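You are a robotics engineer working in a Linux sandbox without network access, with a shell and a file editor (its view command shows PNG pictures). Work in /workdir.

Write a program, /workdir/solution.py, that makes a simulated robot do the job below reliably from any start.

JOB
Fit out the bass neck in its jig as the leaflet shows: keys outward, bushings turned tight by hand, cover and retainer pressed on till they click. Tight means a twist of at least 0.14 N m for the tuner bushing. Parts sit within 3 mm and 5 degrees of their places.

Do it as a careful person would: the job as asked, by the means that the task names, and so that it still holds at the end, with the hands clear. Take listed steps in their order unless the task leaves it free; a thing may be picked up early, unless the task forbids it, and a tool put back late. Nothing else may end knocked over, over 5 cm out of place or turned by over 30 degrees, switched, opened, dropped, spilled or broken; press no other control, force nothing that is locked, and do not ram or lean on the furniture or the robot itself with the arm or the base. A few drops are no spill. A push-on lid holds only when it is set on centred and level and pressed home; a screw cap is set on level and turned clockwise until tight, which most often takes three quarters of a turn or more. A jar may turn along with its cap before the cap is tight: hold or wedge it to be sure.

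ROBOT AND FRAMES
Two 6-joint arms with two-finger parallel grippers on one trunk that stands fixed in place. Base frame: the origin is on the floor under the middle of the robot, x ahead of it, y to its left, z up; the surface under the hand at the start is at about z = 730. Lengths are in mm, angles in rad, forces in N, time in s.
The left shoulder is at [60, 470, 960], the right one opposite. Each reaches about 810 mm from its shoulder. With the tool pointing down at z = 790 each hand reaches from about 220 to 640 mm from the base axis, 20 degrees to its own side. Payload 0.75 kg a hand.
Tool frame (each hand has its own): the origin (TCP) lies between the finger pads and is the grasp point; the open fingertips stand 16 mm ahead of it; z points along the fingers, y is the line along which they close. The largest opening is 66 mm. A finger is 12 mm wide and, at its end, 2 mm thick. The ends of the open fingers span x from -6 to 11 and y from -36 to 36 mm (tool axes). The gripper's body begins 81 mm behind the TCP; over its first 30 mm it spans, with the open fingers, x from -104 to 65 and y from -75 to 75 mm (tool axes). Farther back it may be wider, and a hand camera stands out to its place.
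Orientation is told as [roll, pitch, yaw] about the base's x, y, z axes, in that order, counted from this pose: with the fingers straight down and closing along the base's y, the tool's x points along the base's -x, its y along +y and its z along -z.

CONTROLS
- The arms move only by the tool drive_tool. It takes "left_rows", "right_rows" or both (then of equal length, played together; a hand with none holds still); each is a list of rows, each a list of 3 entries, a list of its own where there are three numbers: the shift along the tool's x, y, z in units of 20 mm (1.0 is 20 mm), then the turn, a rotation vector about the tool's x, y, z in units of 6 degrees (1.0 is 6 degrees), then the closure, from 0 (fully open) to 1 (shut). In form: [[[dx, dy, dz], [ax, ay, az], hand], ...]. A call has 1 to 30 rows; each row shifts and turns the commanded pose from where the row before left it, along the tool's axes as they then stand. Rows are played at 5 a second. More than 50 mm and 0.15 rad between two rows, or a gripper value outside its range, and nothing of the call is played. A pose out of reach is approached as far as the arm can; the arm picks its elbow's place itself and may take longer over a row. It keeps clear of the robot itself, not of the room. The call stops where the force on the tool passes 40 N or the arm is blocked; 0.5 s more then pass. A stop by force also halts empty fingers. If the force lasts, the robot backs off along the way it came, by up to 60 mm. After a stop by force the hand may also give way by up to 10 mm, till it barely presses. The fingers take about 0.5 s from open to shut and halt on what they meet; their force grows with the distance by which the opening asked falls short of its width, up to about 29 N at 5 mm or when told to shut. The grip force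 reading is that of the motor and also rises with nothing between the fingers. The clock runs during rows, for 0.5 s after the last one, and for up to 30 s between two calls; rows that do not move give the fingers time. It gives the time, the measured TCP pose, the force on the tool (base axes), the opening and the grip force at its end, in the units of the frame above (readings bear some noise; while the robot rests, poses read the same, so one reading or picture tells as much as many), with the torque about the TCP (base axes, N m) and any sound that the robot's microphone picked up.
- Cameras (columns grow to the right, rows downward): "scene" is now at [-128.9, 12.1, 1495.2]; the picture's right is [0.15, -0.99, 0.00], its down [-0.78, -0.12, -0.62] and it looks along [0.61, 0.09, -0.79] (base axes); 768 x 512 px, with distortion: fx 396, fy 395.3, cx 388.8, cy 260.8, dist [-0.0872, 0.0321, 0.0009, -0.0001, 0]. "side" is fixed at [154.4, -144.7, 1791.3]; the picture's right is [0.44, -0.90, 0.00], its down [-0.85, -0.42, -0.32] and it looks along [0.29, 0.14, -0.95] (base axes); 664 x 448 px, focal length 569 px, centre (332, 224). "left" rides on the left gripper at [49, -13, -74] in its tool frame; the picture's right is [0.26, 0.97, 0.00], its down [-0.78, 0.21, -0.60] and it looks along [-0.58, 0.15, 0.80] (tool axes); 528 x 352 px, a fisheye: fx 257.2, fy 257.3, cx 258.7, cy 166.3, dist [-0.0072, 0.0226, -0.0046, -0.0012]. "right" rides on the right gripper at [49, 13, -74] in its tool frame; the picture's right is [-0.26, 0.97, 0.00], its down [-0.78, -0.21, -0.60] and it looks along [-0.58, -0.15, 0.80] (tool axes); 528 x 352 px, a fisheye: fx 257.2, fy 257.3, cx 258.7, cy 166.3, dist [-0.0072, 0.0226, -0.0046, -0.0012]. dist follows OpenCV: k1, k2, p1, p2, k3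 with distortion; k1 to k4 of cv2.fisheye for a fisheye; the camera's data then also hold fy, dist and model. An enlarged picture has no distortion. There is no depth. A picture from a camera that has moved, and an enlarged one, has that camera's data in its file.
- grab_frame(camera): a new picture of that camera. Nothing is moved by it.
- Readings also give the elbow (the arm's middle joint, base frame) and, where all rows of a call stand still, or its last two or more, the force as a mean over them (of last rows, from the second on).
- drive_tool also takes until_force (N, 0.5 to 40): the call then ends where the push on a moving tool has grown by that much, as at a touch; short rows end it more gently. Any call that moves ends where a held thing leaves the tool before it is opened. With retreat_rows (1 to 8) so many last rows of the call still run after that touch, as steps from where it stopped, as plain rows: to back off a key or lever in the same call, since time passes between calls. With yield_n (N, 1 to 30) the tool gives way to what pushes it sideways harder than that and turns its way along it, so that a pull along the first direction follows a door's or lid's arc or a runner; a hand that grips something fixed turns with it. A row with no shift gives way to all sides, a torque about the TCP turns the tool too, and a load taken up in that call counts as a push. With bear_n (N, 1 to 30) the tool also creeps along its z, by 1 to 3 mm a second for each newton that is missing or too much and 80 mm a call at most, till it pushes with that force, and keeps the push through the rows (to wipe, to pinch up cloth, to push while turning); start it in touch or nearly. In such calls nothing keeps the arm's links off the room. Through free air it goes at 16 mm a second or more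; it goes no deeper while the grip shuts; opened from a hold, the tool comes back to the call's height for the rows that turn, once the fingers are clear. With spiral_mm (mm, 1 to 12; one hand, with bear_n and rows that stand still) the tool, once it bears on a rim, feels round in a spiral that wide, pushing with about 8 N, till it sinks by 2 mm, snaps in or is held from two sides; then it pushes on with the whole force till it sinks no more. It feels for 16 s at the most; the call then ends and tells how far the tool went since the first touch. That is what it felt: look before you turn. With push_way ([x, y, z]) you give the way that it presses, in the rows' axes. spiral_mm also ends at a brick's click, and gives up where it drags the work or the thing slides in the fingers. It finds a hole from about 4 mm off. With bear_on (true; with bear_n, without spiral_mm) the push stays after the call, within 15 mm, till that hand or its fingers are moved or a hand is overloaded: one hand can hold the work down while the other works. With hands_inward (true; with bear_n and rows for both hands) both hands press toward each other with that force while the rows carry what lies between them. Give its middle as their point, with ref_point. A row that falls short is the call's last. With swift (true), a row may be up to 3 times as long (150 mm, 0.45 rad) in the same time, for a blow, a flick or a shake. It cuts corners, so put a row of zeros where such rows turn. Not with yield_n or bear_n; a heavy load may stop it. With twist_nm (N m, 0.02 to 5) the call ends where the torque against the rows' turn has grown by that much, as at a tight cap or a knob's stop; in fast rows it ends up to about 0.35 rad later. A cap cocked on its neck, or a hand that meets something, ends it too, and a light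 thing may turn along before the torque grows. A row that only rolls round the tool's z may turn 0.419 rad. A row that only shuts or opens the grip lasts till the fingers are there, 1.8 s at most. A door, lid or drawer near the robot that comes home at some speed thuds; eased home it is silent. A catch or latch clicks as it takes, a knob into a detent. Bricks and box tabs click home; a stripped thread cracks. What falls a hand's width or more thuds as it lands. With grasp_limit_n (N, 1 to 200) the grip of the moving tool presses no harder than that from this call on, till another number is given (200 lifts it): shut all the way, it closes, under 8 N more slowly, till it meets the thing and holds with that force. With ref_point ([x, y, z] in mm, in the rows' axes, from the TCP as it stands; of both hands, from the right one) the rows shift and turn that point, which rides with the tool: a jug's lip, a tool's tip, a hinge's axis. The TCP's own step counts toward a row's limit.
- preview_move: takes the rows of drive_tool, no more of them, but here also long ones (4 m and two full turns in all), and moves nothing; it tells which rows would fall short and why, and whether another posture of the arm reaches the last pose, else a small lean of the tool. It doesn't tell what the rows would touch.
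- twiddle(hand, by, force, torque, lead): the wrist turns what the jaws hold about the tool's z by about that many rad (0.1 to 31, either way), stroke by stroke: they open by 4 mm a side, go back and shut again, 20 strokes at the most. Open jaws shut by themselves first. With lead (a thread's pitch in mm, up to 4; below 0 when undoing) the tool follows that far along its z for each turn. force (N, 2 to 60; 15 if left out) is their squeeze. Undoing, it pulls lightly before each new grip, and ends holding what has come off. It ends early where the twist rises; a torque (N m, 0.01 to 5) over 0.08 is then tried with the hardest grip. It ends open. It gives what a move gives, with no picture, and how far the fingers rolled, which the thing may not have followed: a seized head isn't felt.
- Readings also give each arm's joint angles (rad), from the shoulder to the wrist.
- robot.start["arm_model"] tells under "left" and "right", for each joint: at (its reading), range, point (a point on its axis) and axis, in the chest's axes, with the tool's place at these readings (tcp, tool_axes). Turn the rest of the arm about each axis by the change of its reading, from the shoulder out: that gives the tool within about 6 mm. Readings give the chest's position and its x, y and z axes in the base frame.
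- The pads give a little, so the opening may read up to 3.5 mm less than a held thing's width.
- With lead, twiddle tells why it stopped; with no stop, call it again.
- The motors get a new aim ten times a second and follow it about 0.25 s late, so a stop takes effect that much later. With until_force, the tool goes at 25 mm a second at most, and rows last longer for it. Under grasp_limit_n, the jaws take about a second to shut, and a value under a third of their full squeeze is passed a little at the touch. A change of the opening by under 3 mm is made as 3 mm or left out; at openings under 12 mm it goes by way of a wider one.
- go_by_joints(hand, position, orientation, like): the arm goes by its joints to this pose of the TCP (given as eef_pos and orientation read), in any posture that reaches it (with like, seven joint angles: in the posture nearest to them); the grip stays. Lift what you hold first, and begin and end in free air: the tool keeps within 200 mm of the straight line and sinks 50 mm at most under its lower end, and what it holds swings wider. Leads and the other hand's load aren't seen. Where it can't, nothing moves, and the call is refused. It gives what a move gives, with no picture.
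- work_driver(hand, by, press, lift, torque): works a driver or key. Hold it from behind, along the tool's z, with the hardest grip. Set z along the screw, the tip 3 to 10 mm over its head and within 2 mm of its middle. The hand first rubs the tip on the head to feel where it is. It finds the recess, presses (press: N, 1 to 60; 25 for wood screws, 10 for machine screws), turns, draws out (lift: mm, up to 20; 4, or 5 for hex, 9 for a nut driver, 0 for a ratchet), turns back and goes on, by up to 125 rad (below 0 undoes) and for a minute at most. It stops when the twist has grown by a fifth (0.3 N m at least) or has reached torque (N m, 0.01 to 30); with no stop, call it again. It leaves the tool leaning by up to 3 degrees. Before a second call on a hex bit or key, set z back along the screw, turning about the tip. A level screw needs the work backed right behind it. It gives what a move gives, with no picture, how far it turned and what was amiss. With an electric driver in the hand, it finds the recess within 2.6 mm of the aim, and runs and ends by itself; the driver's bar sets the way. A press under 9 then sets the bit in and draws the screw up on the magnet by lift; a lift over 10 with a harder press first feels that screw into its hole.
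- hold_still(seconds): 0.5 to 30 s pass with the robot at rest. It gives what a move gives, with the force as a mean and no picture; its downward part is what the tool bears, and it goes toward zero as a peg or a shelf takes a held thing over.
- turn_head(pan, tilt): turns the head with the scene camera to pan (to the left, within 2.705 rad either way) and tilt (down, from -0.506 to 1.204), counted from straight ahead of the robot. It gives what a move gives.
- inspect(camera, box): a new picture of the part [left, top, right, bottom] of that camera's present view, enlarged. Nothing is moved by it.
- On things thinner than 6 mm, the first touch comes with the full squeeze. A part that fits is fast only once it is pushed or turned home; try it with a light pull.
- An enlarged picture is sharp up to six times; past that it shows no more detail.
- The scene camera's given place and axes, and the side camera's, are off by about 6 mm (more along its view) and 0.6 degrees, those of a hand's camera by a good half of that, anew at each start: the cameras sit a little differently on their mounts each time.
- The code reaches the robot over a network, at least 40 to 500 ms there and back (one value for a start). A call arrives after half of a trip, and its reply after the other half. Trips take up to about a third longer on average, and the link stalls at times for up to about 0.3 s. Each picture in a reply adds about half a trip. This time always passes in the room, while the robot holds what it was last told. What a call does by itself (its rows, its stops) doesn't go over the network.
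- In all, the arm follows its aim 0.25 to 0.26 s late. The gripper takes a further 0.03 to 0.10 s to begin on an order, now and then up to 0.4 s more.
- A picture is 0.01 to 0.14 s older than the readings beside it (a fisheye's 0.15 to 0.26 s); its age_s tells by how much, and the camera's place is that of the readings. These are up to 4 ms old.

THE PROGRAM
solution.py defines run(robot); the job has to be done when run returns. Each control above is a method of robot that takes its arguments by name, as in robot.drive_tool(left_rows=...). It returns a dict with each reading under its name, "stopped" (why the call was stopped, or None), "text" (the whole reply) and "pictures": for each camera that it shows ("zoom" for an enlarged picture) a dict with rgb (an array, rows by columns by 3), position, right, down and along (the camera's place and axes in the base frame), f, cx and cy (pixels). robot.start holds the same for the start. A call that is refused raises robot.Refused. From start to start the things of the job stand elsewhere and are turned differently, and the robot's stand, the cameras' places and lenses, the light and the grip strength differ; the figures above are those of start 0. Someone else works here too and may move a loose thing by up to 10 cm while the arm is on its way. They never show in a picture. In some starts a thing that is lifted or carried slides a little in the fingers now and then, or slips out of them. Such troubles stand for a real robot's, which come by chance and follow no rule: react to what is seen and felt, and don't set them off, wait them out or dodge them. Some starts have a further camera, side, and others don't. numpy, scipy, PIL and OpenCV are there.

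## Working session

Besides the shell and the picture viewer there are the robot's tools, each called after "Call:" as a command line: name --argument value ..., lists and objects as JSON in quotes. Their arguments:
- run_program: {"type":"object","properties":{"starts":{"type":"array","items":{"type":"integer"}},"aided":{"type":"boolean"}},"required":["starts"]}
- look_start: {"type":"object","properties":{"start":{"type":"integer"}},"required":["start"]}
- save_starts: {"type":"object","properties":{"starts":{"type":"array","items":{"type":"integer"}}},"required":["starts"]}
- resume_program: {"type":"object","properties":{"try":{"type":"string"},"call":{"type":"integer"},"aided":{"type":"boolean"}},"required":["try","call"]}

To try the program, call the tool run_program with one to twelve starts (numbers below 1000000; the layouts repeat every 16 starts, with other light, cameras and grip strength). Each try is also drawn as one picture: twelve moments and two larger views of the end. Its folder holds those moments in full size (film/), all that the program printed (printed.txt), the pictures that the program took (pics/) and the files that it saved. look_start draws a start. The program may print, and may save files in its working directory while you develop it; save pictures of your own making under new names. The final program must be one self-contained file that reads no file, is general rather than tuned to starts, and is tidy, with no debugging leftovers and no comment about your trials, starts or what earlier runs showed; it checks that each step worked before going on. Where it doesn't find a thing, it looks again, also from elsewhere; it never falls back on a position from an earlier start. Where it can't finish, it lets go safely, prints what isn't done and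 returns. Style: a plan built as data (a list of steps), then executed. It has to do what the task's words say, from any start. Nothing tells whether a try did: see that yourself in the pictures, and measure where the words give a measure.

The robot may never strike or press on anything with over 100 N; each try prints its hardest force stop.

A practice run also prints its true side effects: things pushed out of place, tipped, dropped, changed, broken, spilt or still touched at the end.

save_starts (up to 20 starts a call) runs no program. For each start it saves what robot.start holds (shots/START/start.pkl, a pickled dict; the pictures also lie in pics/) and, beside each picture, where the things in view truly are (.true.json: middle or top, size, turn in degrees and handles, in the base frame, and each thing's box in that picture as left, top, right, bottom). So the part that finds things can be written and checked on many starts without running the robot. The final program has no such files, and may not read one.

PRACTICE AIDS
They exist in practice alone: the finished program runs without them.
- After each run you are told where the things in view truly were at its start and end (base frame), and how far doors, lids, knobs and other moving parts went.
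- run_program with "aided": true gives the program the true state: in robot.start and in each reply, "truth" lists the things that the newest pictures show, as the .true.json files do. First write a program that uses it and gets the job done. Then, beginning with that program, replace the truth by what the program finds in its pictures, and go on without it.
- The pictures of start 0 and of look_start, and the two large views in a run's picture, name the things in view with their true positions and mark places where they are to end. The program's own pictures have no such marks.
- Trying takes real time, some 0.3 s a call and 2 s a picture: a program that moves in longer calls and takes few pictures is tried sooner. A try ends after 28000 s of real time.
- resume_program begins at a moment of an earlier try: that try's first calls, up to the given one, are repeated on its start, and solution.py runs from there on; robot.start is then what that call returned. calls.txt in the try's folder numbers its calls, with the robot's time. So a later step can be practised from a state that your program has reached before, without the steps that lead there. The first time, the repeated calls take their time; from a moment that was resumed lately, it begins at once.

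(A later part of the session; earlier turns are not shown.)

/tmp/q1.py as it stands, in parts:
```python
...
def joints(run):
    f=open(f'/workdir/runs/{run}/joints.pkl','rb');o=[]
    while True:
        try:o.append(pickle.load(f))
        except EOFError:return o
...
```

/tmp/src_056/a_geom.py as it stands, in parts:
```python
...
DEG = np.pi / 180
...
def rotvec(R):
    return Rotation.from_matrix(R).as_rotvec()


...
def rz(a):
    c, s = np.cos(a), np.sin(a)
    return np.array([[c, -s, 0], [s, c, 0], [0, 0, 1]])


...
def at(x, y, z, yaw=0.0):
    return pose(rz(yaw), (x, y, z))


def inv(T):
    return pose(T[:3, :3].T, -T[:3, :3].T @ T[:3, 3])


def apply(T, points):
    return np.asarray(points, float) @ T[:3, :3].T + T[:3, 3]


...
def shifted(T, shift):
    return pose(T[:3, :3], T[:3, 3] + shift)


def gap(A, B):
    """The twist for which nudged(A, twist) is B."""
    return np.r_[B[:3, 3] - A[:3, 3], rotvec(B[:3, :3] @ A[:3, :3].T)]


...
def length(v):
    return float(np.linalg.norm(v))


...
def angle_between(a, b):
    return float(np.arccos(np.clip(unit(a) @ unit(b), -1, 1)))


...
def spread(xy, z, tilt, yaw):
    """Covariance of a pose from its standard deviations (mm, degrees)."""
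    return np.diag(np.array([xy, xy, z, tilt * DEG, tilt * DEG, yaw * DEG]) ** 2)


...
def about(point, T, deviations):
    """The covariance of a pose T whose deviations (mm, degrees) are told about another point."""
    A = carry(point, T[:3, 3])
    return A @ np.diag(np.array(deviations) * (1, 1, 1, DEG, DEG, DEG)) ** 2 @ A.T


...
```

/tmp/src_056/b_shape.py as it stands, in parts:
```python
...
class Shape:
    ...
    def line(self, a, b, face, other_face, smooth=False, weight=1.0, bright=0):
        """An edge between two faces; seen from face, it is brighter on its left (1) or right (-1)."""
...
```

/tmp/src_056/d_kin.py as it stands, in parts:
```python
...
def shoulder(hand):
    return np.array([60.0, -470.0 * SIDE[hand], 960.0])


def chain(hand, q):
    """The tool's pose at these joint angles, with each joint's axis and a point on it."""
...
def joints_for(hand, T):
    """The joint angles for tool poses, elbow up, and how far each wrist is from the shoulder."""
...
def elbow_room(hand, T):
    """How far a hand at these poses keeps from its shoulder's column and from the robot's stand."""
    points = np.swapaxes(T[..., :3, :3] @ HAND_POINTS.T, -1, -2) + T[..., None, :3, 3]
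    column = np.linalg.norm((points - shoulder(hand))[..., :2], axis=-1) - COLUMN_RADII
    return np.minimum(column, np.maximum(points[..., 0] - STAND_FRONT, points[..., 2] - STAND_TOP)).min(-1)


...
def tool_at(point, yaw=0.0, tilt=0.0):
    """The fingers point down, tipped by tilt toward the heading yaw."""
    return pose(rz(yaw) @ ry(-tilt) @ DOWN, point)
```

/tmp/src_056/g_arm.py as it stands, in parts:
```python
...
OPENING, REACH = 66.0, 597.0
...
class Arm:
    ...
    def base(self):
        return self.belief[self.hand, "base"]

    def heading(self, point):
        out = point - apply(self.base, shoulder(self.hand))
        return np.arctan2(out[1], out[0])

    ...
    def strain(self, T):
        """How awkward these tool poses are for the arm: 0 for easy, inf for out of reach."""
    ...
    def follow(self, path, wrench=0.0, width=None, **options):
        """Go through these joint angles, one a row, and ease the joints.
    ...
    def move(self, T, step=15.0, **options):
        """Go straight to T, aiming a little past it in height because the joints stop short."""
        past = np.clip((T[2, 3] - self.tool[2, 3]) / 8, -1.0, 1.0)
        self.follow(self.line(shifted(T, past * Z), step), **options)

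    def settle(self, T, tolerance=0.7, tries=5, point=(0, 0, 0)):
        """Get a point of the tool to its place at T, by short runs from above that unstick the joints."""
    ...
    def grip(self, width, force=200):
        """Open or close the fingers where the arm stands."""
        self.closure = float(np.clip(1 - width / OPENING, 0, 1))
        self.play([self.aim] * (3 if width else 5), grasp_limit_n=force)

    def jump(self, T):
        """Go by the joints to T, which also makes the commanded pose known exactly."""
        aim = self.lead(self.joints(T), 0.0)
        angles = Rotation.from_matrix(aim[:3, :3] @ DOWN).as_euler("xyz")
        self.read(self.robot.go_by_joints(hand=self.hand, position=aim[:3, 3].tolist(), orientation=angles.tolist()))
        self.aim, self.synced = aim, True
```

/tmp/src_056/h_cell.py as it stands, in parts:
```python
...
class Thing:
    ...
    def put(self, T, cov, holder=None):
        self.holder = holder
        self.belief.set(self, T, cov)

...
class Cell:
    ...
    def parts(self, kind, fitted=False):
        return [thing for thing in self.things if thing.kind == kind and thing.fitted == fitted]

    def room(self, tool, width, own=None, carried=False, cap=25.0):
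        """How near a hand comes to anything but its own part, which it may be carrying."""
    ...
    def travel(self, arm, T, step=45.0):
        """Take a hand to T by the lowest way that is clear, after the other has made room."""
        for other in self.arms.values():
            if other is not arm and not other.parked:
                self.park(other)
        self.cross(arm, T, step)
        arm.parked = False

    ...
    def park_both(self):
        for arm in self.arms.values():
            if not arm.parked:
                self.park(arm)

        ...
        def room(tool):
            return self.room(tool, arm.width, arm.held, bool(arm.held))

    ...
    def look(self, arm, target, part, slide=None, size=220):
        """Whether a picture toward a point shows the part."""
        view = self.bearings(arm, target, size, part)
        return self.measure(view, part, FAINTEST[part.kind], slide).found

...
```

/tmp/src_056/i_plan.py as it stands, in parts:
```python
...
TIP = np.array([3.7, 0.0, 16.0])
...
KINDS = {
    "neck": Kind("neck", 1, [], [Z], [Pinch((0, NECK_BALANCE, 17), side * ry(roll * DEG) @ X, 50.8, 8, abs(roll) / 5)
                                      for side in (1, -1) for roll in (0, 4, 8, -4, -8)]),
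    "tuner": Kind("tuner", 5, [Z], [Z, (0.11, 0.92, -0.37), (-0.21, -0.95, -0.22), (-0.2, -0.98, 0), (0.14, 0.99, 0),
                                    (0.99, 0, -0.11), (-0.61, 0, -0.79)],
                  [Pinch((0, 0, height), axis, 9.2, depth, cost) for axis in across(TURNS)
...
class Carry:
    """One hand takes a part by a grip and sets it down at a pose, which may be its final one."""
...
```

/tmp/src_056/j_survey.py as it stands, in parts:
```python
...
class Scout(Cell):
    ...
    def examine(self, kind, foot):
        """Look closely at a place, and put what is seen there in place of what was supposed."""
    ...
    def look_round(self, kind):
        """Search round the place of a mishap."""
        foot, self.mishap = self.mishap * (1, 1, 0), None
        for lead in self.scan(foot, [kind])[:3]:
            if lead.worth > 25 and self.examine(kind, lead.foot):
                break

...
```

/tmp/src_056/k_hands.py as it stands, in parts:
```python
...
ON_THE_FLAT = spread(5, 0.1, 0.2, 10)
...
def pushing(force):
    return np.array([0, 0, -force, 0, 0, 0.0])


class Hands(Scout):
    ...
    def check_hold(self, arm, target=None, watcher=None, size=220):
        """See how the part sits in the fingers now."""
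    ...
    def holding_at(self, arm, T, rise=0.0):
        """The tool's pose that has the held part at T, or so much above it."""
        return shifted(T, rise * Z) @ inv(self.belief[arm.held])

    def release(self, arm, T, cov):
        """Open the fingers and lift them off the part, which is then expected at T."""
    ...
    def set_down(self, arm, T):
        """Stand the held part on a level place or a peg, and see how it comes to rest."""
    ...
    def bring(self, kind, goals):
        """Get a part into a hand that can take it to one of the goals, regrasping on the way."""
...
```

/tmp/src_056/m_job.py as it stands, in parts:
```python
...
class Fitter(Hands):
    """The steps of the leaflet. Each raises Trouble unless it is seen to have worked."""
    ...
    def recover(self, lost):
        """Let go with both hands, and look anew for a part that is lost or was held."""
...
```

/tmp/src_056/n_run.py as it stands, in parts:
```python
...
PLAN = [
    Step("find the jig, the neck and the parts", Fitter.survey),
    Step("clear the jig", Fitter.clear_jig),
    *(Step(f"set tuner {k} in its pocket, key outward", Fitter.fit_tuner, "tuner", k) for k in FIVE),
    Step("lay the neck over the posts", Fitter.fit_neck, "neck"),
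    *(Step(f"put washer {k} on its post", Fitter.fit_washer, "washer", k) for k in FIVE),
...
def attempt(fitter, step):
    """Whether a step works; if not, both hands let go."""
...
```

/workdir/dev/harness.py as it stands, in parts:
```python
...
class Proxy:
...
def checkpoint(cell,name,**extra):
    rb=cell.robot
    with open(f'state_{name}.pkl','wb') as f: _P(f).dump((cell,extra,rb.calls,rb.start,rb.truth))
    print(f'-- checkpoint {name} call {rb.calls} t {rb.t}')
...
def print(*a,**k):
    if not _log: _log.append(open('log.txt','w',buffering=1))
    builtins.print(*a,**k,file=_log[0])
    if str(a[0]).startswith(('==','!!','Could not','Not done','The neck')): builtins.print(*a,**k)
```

View /tmp/a.png

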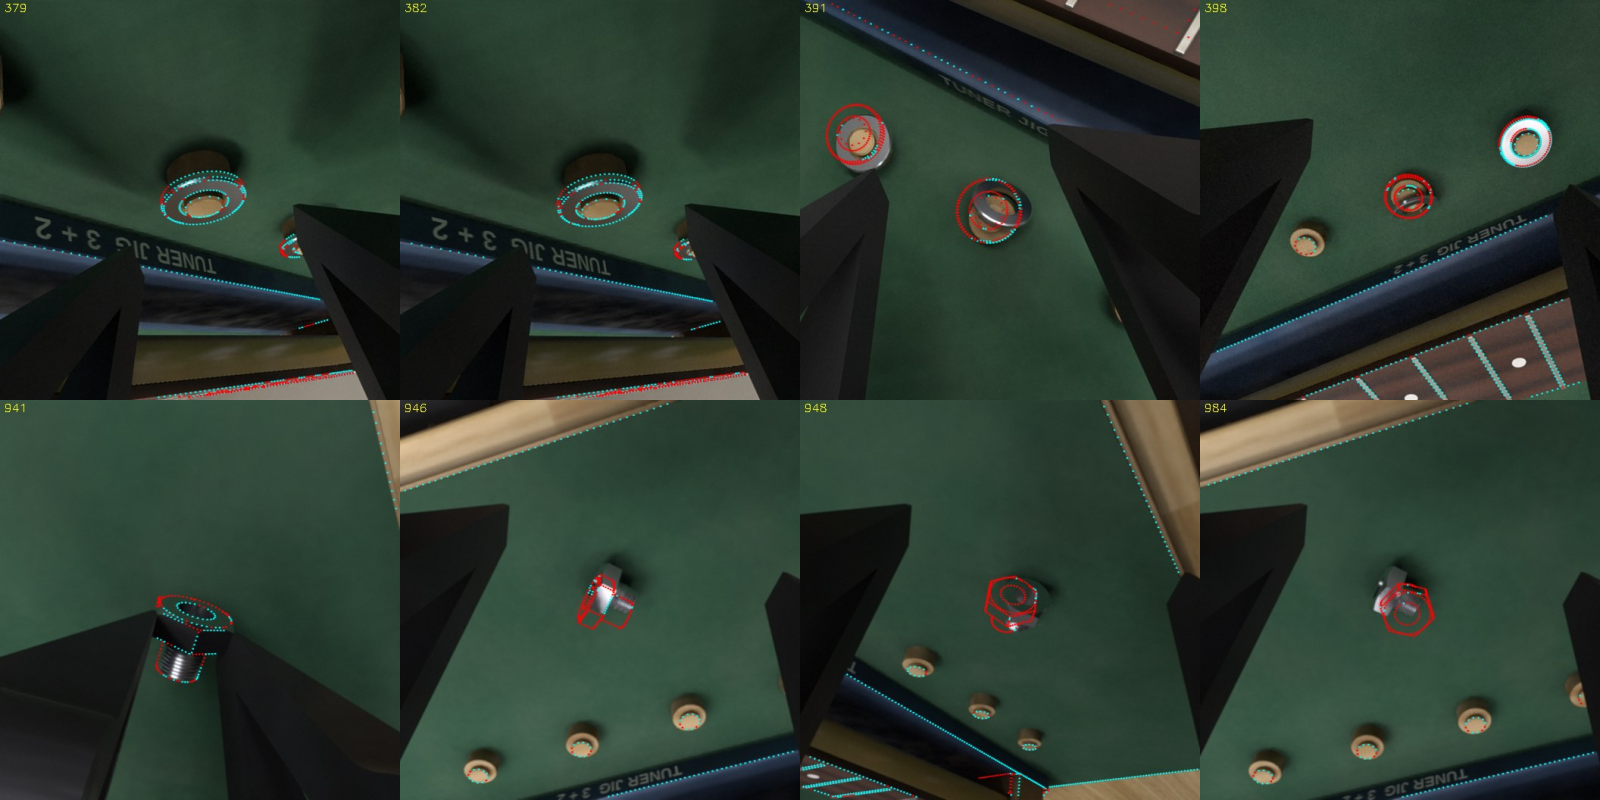

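View /tmp/b.png

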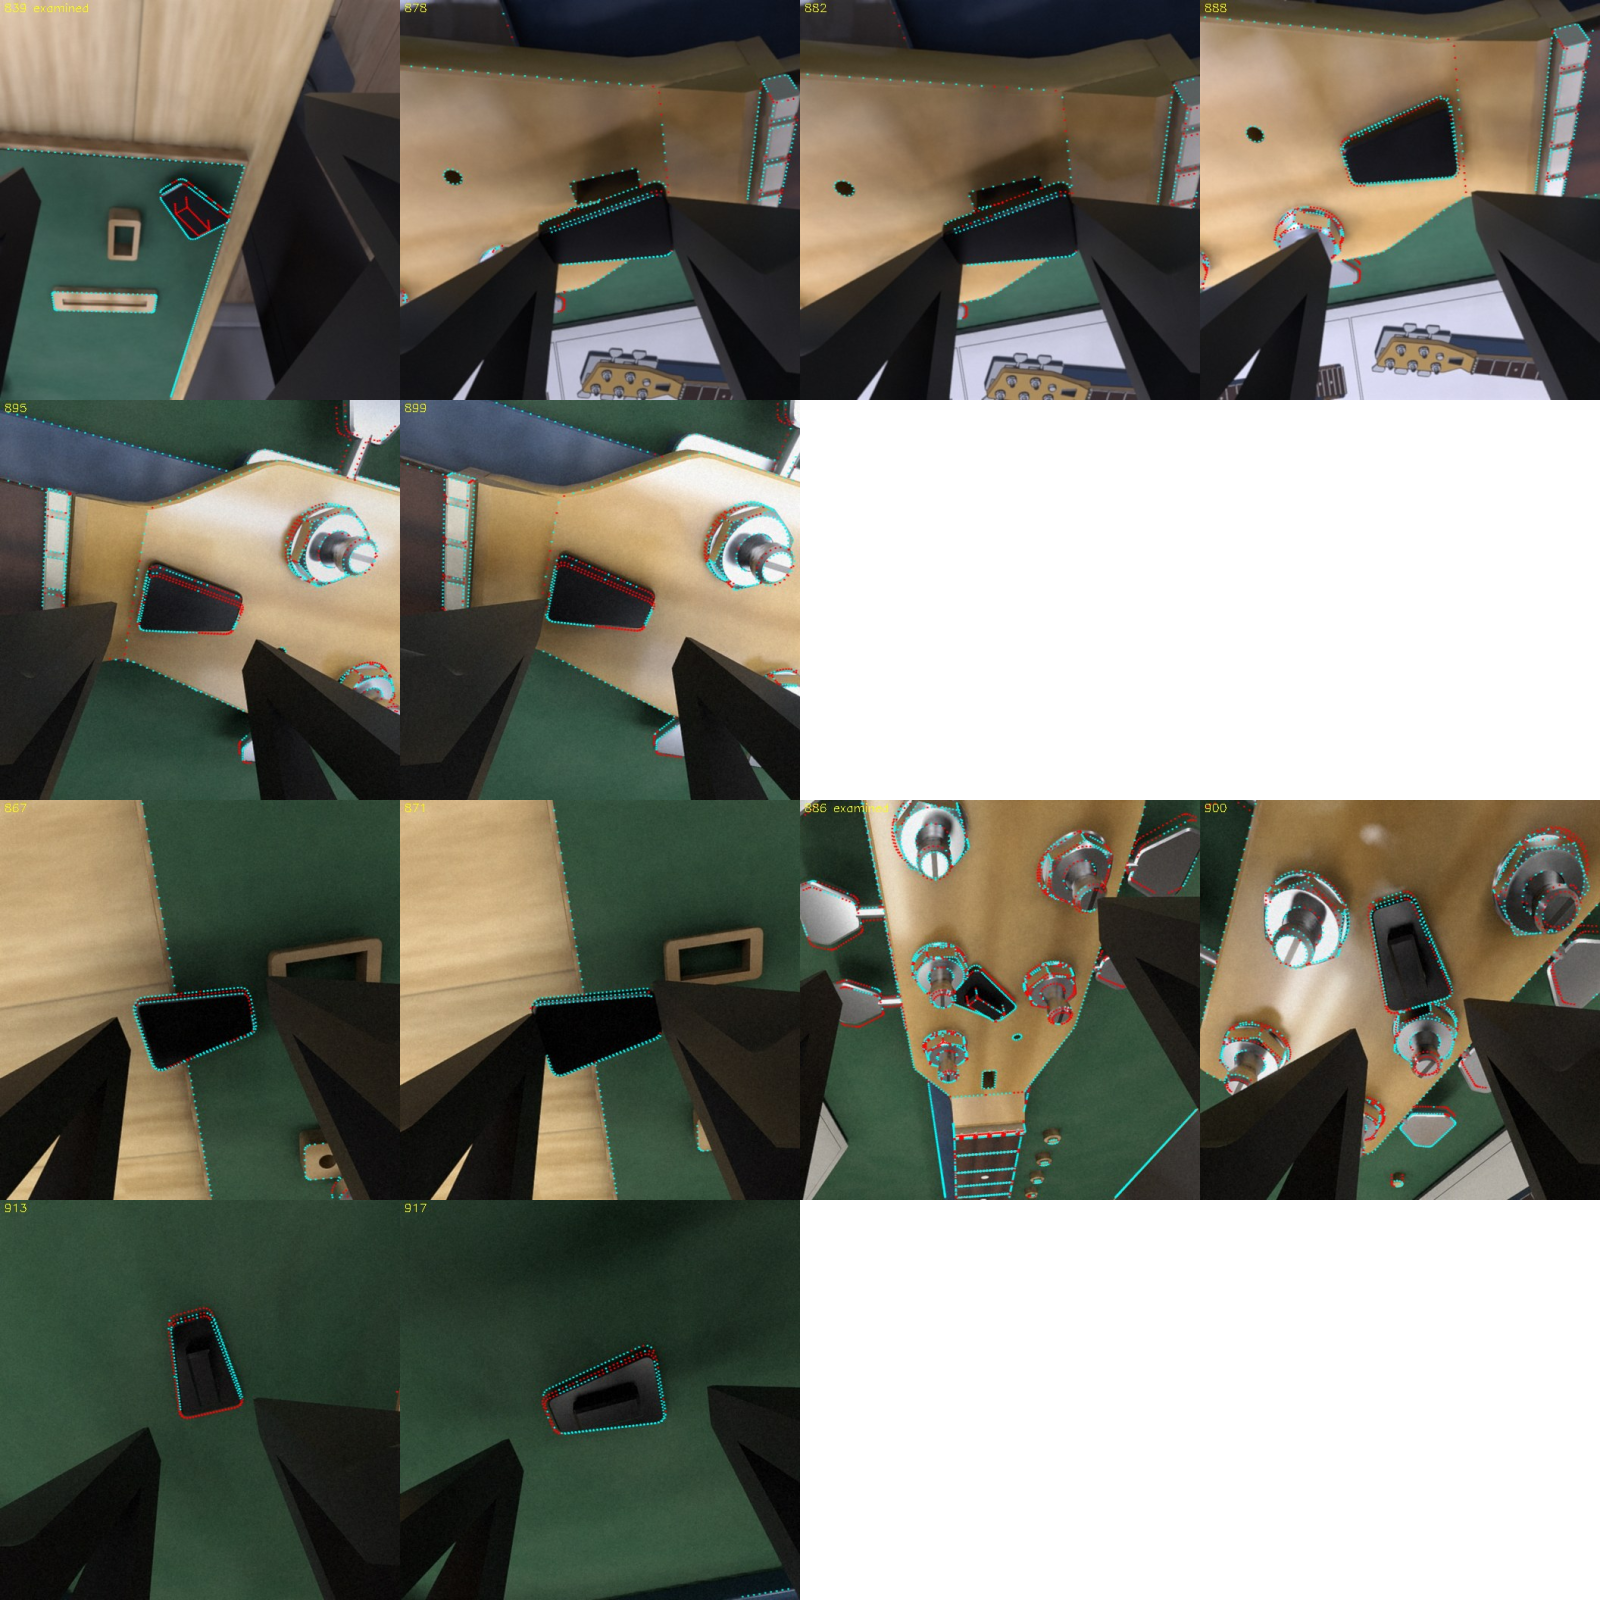

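```bash
cd /workdir; cat > dev/e28.py <<'EOF'
def probe(rb,arm,qs,tag):
    aim=arm.aim; rows=[]; path=[chain(arm.hand,np.array(q))[0] for q in qs]
    for T in path:
        step=inv(aim)@T; rows.append([(step[:3,3]/20).tolist(),(rotvec(step[:3,:3])/(6*DEG)).tolist(),0.0]); aim=T
    try: r=rb.robot.preview_move(**{arm.hand+'_rows':rows}); txt=r['text']
    except rb.Refused as e: txt='refused '+str(e)
    print('probe',tag,'room',[round(float(elbow_room(arm.hand,T))) for T in path],'\n   ',txt[:900])
def run(robot):
    import traceback
    rb=Proxy(robot); f=Fitter(rb)
    for k in range(3):
        if attempt(f,PLAN[0]): break
    checkpoint(f,'0'); f.park_both()
    if '401' in os.getcwd() or '413' in os.getcwd():
        L,R=f.arms['left'],f.arms['right']
        for a,end,tag in ((L,[1.21,.78,1.5,-1,.61,-.57],'408a'),(L,[1.18,.8,1.4,-.57,1.31,-1.31],'408b'),(R,[1.2,.7,1.54,-.68,.68,-1.69],'406')):
            e=np.array(end); lo=e.copy(); lo[0]=0.9
            probe(rb,a,list(np.linspace(a.q,lo,9)[1:])+[np.r_[q,e[1:]] for q in np.arange(0.95,1.41,0.025)],tag)
        e=np.array([.85,.25,2.4,-.06,.5,-.01]); lo=e+(0,0,-.2,0,.2,0)
        probe(rb,R,list(np.linspace(R.q,lo,9)[1:])+[e+np.array([0,0,d,0,-d,0]) for d in np.arange(-.1,.11,.0125)],'415')
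    arm=f.arms['right']; rng=np.random.default_rng(int(abs(arm.base[0,3])*1000)%100000); sh=apply(arm.base,shoulder('right'))
    spot=min([np.array((70.,y,0)) for y in range(-140,-39,5)],key=lambda p:abs(length((p-sh)[:2])-545))
    for k in range(3):
        try:
            a,part,goal=f.bring('washer',[at(*spot)]); f.set_down(a,goal); break
        except Trouble as e: print('Could not',e); f.recover(e.lost)
    log=open('trials.txt','w',buffering=1); n=0
    while n<20 and rb.calls<430:
        try:
            part=min(f.parts('washer'),key=lambda p:length(p.T[:3,3]-spot))
            if length(part.T[:3,3]-spot)>40 or not part.sure: 
                part=f.examine('washer',spot)
                if part is None: f.mishap=spot; f.look_round('washer'); continue
            tilt=rng.choice([0,0,10,10,20,30,-10,-20]); force=rng.choice([4,6,12]); new=n%2; off=rng.choice([0,2]); c=part.T[:3,3]*(1,1,0)
            sg=np.sign(tilt) or 1; back=4.6*np.clip(tilt/11.5,-1,1)
            def tool_for(c,yaw): return tool_at(c+0.2*Z+off*sg*(tilt!=0)*rz(yaw)@X,yaw,tilt*DEG)@at(-TIP[0]-back,0,-TIP[2])
            yaws=[y for y in arm.heading(c)+np.arange(0,360,10)*DEG if f.room(shifted(tool_for(c,y),4*Z),44,part,cap=3)>2]
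            cost=arm.strain(np.array([tool_for(c,y) for y in yaws])); yaw=yaws[cost.argmin()]
            if cost.min()>6: continue
            n+=1
            pinch=KINDS['washer'].pinches[1]; opening=21.5+20; arm.closure=1-opening/OPENING
            f.travel(arm,shifted(tool_for(c,yaw),24*Z)); f.look(arm,c,part,ON_THE_FLAT); c=part.T[:3,3]*(1,1,0)
            arm.settle(shifted(tool_for(c,yaw),8*Z),1.0,2); f.look(arm,c,part,ON_THE_FLAT); c=part.T[:3,3]*(1,1,0); T=tool_for(c,yaw)
            arm.follow(arm.line(shifted(T,-Z),5),pushing(4)); z1=gap(T,arm.tool)[2]; F1=arm.force[2]
            if new:
                if F1<4: arm.follow([arm.joints(shifted(T,-2*Z))]*2,pushing(6)); z1=gap(T,arm.tool)[2]; F1=arm.force[2]
                U=shifted(T,z1*Z)
                arm.follow([arm.joints(shifted(U,h*Z)) for h in (5,8,8,5,2.5,0.5,-0.5)],pushing(2.5))
            way=rz(yaw)@X*sg; miss=gap(T,arm.tool); F=arm.force.copy()
            f.look(arm,c,part,ON_THE_FLAT); seen=gap(tool_for(part.T[:3,3]*(1,1,0),yaw),arm.tool)
            arm.grip(0,force); w=arm.width; miss2=gap(T,arm.tool); ff=arm.reply['right_finger_force']
            row=[tilt,force,new,off,z1,F1,miss[:3]@way,miss[:3]@T[:3,1],miss[2],seen[:3]@way,seen[:3]@T[:3,1],miss[3:]@way/DEG,F[2],length(F[:2]),w,ff,joints_for('right',inv(arm.base)@T)[1]]
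            if 17<w<23:
                inside=inv(arm.tool)@part.T; inside[1,3]-=apply(inside,pinch.point)[1]
                part.put(inside,about(apply(inside,pinch.point),inside,(1,.3,.7,.8,4,3)),arm); arm.held,arm.job,arm.taken_at=part,Carry(arm,inv(inside),pinch,None,False,False),arm.tool
                try:
                    stage=-1; arm.move(shifted(arm.tool,22*Z),6); stage=-2; arm.grip(0); stage=-3; f.check_hold(arm)
                    corner=apply(arm.tool,(TIP[0]+back,0,TIP[2])); d=part.T[:3,3]-corner
                    row+=[1,d@way,d[2],angle_between(part.T[:3,2],Z)/DEG,arm.width]
                    arm.move(f.holding_at(arm,at(*spot),2.5),8); f.release(arm,at(*spot),spread(2,.1,.2,3))
                except Trouble as e:
                    row+=[stage,0,0,0,arm.width]; arm.held=None; part.put(at(*c),spread(4,.1,.2,3)); arm.jump(shifted(T,28*Z))
            else:
                row+=[0,0,0,0,0]; arm.grip(35); arm.move(shifted(arm.tool,25*Z),9); part.put(part.T,spread(4,.1,.2,3))
            log.write(' '.join('%.2f'%v for v in row)+'\n')
        except (Trouble,rb.Refused) as e: print('trouble',e); log.write(f'# {tilt} {force} {new} {off} {e}\n'); f.recover(None)
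        except Exception: print('!! '+traceback.format_exc()[-500:]); break
    print('== done',rb.calls,rb.t)
EOF
dev/mk dev/e28.py
```

```text
(no output)
```

Call:
run_program --starts '[413,401,407,212,334]'

```text
start 413: the program ran to its end; ended at 699 s after 348 calls; force stops 0; side effects: none; picture: runs/057_start413/film.png
truly, at the start (base frame, mm): bass neck middle [344.0, 145.0, 753.0], turned -90.0 degrees; bass tuner middle [690.0, 411.0, 766.0], turned -48.0 degrees; tuner washer middle [416.0, 375.0, 749.0], turned -90.0 degrees; bass tuner middle [590.0, 378.0, 766.0], turned -90.0 degrees; tuner washer middle [416.0, 319.0, 749.0], turned -90.0 degrees; bass tuner middle [651.0, 521.0, 759.0], turned 17.0 degrees; tuner washer middle [416.0, 263.0, 749.0], turned -90.0 degrees; bass tuner middle [644.0, 296.0, 766.0], turned -157.0 degrees; tuner washer middle [416.0, 207.0, 749.0], turned -90.0 degrees; bass tuner middle [605.0, 205.0, 766.0], turned -13.0 degrees; tuner washer middle [416.0, 151.0, 749.0], turned -90.0 degrees; bone nut middle [288.0, -266.0, 744.0], turned -7.0 degrees; tuner bushing middle [430.0, -229.0, 748.0], turned 116.0 degrees; tuner bushing middle [453.0, -303.0, 748.0], turned -90.0 degrees; tuner bushing middle [502.0, -228.0, 748.0], turned -10.0 degrees; tuner bushing middle [517.0, -286.0, 748.0], turned -118.0 degrees
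truly, at the end (base frame, mm): bass neck middle [345.0, 145.0, 753.0], turned -90.0 degrees; bass tuner middle [690.0, 411.0, 766.0], turned -48.0 degrees; tuner washer middle [417.0, 375.0, 749.0], turned -90.0 degrees; bass tuner middle [590.0, 378.0, 766.0], turned -90.0 degrees; tuner washer middle [417.0, 319.0, 749.0], turned -90.0 degrees; bass tuner middle [651.0, 521.0, 759.0], turned 17.0 degrees; tuner washer middle [417.0, 263.0, 749.0], turned -90.0 degrees; bass tuner middle [644.0, 296.0, 766.0], turned -157.0 degrees; tuner washer middle [417.0, 207.0, 749.0], turned -90.0 degrees; bass tuner middle [605.0, 205.0, 766.0], turned -13.0 degrees; tuner washer middle [415.0, 4.0, 741.0], turned -95.0 degrees; bone nut middle [288.0, -266.0, 744.0], turned -7.0 degrees; tuner bushing middle [430.0, -229.0, 748.0], turned 116.0 degrees; tuner bushing middle [453.0, -303.0, 748.0], turned -90.0 degrees; tuner bushing middle [502.0, -228.0, 748.0], turned -10.0 degrees; tuner bushing middle [517.0, -286.0, 748.0], turned -118.0 degrees
== done 344 698.9

start 401: the program ran to its end; ended at 779 s after 368 calls; force stops 0; side effects: none; picture: runs/057_start401/film.png
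truly, at the start (base frame, mm): bass neck middle [294.0, -5.0, 753.0], turned -90.0 degrees; bass tuner middle [574.0, 339.0, 766.0], turned -36.0 degrees; tuner washer middle [366.0, 225.0, 749.0], turned -90.0 degrees; bass tuner middle [596.0, 223.0, 766.0], turned -116.0 degrees; tuner washer middle [366.0, 169.0, 749.0], turned -90.0 degrees; bass tuner middle [621.0, 137.0, 766.0], turned -9.0 degrees; tuner washer middle [366.0, 113.0, 749.0], turned -90.0 degrees; bass tuner middle [540.0, 104.0, 766.0], turned -90.0 degrees; tuner washer middle [366.0, 57.0, 749.0], turned -90.0 degrees; bass tuner middle [634.0, 60.0, 766.0], turned -80.0 degrees; tuner washer middle [366.0, 1.0, 749.0], turned -90.0 degrees; bone nut middle [302.0, -416.0, 744.0], turned 88.0 degrees; tuner bushing middle [370.0, -412.0, 748.0], turned 178.0 degrees; tuner bushing middle [390.0, -492.0, 748.0], turned -4.0 degrees; tuner bushing middle [445.0, -384.0, 748.0], turned 170.0 degrees; tuner bushing middle [465.0, -479.0, 748.0], turned -123.0 degrees
truly, at the end (base frame, mm): bass neck middle [295.0, -5.0, 753.0], turned -90.0 degrees; bass tuner middle [574.0, 339.0, 766.0], turned -36.0 degrees; tuner washer middle [367.0, 225.0, 749.0], turned -90.0 degrees; bass tuner middle [596.0, 223.0, 766.0], turned -116.0 degrees; tuner washer middle [367.0, 169.0, 749.0], turned -90.0 degrees; bass tuner middle [621.0, 137.0, 766.0], turned -9.0 degrees; tuner washer middle [367.0, 113.0, 749.0], turned -90.0 degrees; bass tuner middle [540.0, 104.0, 766.0], turned -90.0 degrees; tuner washer middle [367.0, 57.0, 749.0], turned -90.0 degrees; bass tuner middle [634.0, 60.0, 766.0], turned -80.0 degrees; tuner washer middle [364.0, -46.0, 741.0], turned -64.0 degrees; bone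 nut middle [302.0, -416.0, 744.0], turned 88.0 degrees; tuner bushing middle [370.0, -412.0, 748.0], turned 178.0 degrees; tuner bushing middle [390.0, -492.0, 748.0], turned -4.0 degrees; tuner bushing middle [445.0, -384.0, 748.0], turned 170.0 degrees; tuner bushing middle [465.0, -479.0, 748.0], turned -123.0 degrees
== done 364 778.8

start 407: the program ran to its end; ended at 679 s after 365 calls; force stops 0; side effects: none; picture: runs/057_start407/film.png
truly, at the start (base frame, mm): bass neck middle [394.0, 45.0, 753.0], turned -90.0 degrees; bass tuner middle [634.0, 376.0, 766.0], turned 178.0 degrees; tuner washer middle [466.0, 275.0, 749.0], turned -90.0 degrees; bass tuner middle [640.0, 278.0, 766.0], turned -90.0 degrees; tuner washer middle [466.0, 219.0, 749.0], turned -90.0 degrees; bass tuner middle [640.0, 216.0, 766.0], turned -90.0 degrees; tuner washer middle [466.0, 163.0, 749.0], turned -90.0 degrees; bass tuner middle [740.0, 192.0, 766.0], turned -58.0 degrees; tuner washer middle [466.0, 107.0, 749.0], turned -90.0 degrees; bass tuner middle [640.0, 92.0, 766.0], turned -90.0 degrees; tuner washer middle [466.0, 51.0, 749.0], turned -90.0 degrees; bone nut middle [595.0, -348.0, 744.0], turned -36.0 degrees; tuner bushing middle [438.0, -354.0, 748.0], turned -123.0 degrees; tuner bushing middle [472.0, -453.0, 738.0], turned 162.0 degrees; tuner bushing middle [552.0, -366.0, 748.0], turned -104.0 degrees; tuner bushing middle [579.0, -496.0, 738.0], turned -15.0 degrees
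truly, at the end (base frame, mm): bass neck middle [395.0, 45.0, 753.0], turned -90.0 degrees; bass tuner middle [634.0, 376.0, 766.0], turned 178.0 degrees; tuner washer middle [467.0, 275.0, 749.0], turned -90.0 degrees; bass tuner middle [640.0, 278.0, 766.0], turned -90.0 degrees; tuner washer middle [467.0, 219.0, 749.0], turned -90.0 degrees; bass tuner middle [640.0, 216.0, 766.0], turned -90.0 degrees; tuner washer middle [467.0, 163.0, 749.0], turned -90.0 degrees; bass tuner middle [740.0, 192.0, 766.0], turned -58.0 degrees; tuner washer middle [467.0, 107.0, 749.0], turned -90.0 degrees; bass tuner middle [640.0, 92.0, 766.0], turned -90.0 degrees; tuner washer middle [466.0, -94.0, 741.0], turned -77.0 degrees; bone nut middle [595.0, -348.0, 744.0], turned -36.0 degrees; tuner bushing middle [438.0, -354.0, 748.0], turned -123.0 degrees; tuner bushing middle [472.0, -453.0, 738.0], turned 162.0 degrees; tuner bushing middle [552.0, -366.0, 748.0], turned -104.0 degrees; tuner bushing middle [579.0, -496.0, 738.0], turned -15.0 degrees
== done 365 679.2

start 212: the program ran to its end; ended at 686 s after 341 calls; force stops 0; side effects: none; picture: runs/057_start212/film.png
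truly, at the start (base frame, mm): bass neck middle [444.0, 95.0, 753.0], turned -90.0 degrees; bass tuner middle [690.0, 390.0, 766.0], turned -90.0 degrees; tuner washer middle [516.0, 325.0, 749.0], turned -90.0 degrees; bass tuner middle [690.0, 328.0, 766.0], turned -90.0 degrees; tuner washer middle [516.0, 269.0, 749.0], turned -90.0 degrees; bass tuner middle [690.0, 266.0, 766.0], turned -90.0 degrees; tuner washer middle [516.0, 213.0, 749.0], turned -90.0 degrees; bass tuner middle [708.0, 141.0, 766.0], turned 133.0 degrees; tuner washer middle [516.0, 157.0, 749.0], turned -90.0 degrees; bass tuner middle [775.0, 313.0, 766.0], turned -152.0 degrees; tuner washer middle [516.0, 101.0, 749.0], turned -90.0 degrees; bone nut middle [412.0, -385.0, 744.0], turned 50.0 degrees; tuner bushing middle [552.0, -262.0, 748.0], turned 85.0 degrees; tuner bushing middle [575.0, -360.0, 748.0], turned 145.0 degrees; tuner bushing middle [597.0, -297.0, 748.0], turned -90.0 degrees; tuner bushing middle [639.0, -313.0, 748.0], turned 105.0 degrees
truly, at the end (base frame, mm): bass neck middle [445.0, 95.0, 753.0], turned -90.0 degrees; bass tuner middle [690.0, 390.0, 766.0], turned -90.0 degrees; tuner washer middle [517.0, 325.0, 749.0], turned -90.0 degrees; bass tuner middle [690.0, 328.0, 766.0], turned -90.0 degrees; tuner washer middle [517.0, 269.0, 749.0], turned -90.0 degrees; bass tuner middle [690.0, 266.0, 766.0], turned -90.0 degrees; tuner washer middle [517.0, 213.0, 749.0], turned -90.0 degrees; bass tuner middle [708.0, 142.0, 766.0], turned 133.0 degrees; tuner washer middle [517.0, 157.0, 749.0], turned -90.0 degrees; bass tuner middle [775.0, 313.0, 766.0], turned -152.0 degrees; tuner washer middle [512.0, -44.0, 741.0], turned -110.0 degrees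; bone nut middle [412.0, -385.0, 744.0], turned 50.0 degrees; tuner bushing middle [552.0, -262.0, 748.0], turned 85.0 degrees; tuner bushing middle [575.0, -360.0, 748.0], turned 145.0 degrees; tuner bushing middle [597.0, -297.0, 748.0], turned -90.0 degrees; tuner bushing middle [639.0, -313.0, 748.0], turned 105.0 degrees
== done 341 685.6

start 334: the program ran to its end; ended at 746 s after 358 calls; force stops 0; side effects: none; picture: runs/057_start334/film.png
truly, at the start (base frame, mm): bass neck middle [344.0, 195.0, 753.0], turned -90.0 degrees; bass tuner middle [590.0, 490.0, 766.0], turned -90.0 degrees; tuner washer middle [416.0, 425.0, 749.0], turned -90.0 degrees; bass tuner middle [590.0, 428.0, 766.0], turned -90.0 degrees; tuner washer middle [416.0, 369.0, 749.0], turned -90.0 degrees; bass tuner middle [679.0, 437.0, 766.0], turned -130.0 degrees; tuner washer middle [416.0, 313.0, 749.0], turned -90.0 degrees; bass tuner middle [675.0, 343.0, 766.0], turned -57.0 degrees; tuner washer middle [416.0, 257.0, 749.0], turned -90.0 degrees; bass tuner middle [590.0, 242.0, 766.0], turned -90.0 degrees; tuner washer middle [416.0, 201.0, 749.0], turned -90.0 degrees; bone nut middle [271.0, -191.0, 734.0], turned 169.0 degrees; tuner bushing middle [388.0, -209.0, 748.0], turned -43.0 degrees; tuner bushing middle [446.0, -291.0, 748.0], turned -173.0 degrees; tuner bushing middle [497.0, -197.0, 748.0], turned -90.0 degrees; tuner bushing middle [543.0, -304.0, 738.0], turned -105.0 degrees
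truly, at the end (base frame, mm): bass neck middle [345.0, 195.0, 753.0], turned -90.0 degrees; bass tuner middle [590.0, 490.0, 766.0], turned -90.0 degrees; tuner washer middle [417.0, 425.0, 749.0], turned -90.0 degrees; bass tuner middle [590.0, 428.0, 766.0], turned -90.0 degrees; tuner washer middle [417.0, 369.0, 749.0], turned -90.0 degrees; bass tuner middle [679.0, 437.0, 766.0], turned -130.0 degrees; tuner washer middle [417.0, 313.0, 749.0], turned -90.0 degrees; bass tuner middle [675.0, 343.0, 766.0], turned -57.0 degrees; tuner washer middle [417.0, 257.0, 749.0], turned -90.0 degrees; bass tuner middle [590.0, 242.0, 766.0], turned -90.0 degrees; tuner washer middle [414.0, 56.0, 741.0], turned -106.0 degrees; bone nut middle [271.0, -191.0, 734.0], turned 169.0 degrees; tuner bushing middle [388.0, -209.0, 748.0], turned -43.0 degrees; tuner bushing middle [446.0, -291.0, 748.0], turned -173.0 degrees; tuner bushing middle [497.0, -197.0, 748.0], turned -90.0 degrees; tuner bushing middle [543.0, -304.0, 738.0], turned -105.0 degrees
== done 358 746.3
```

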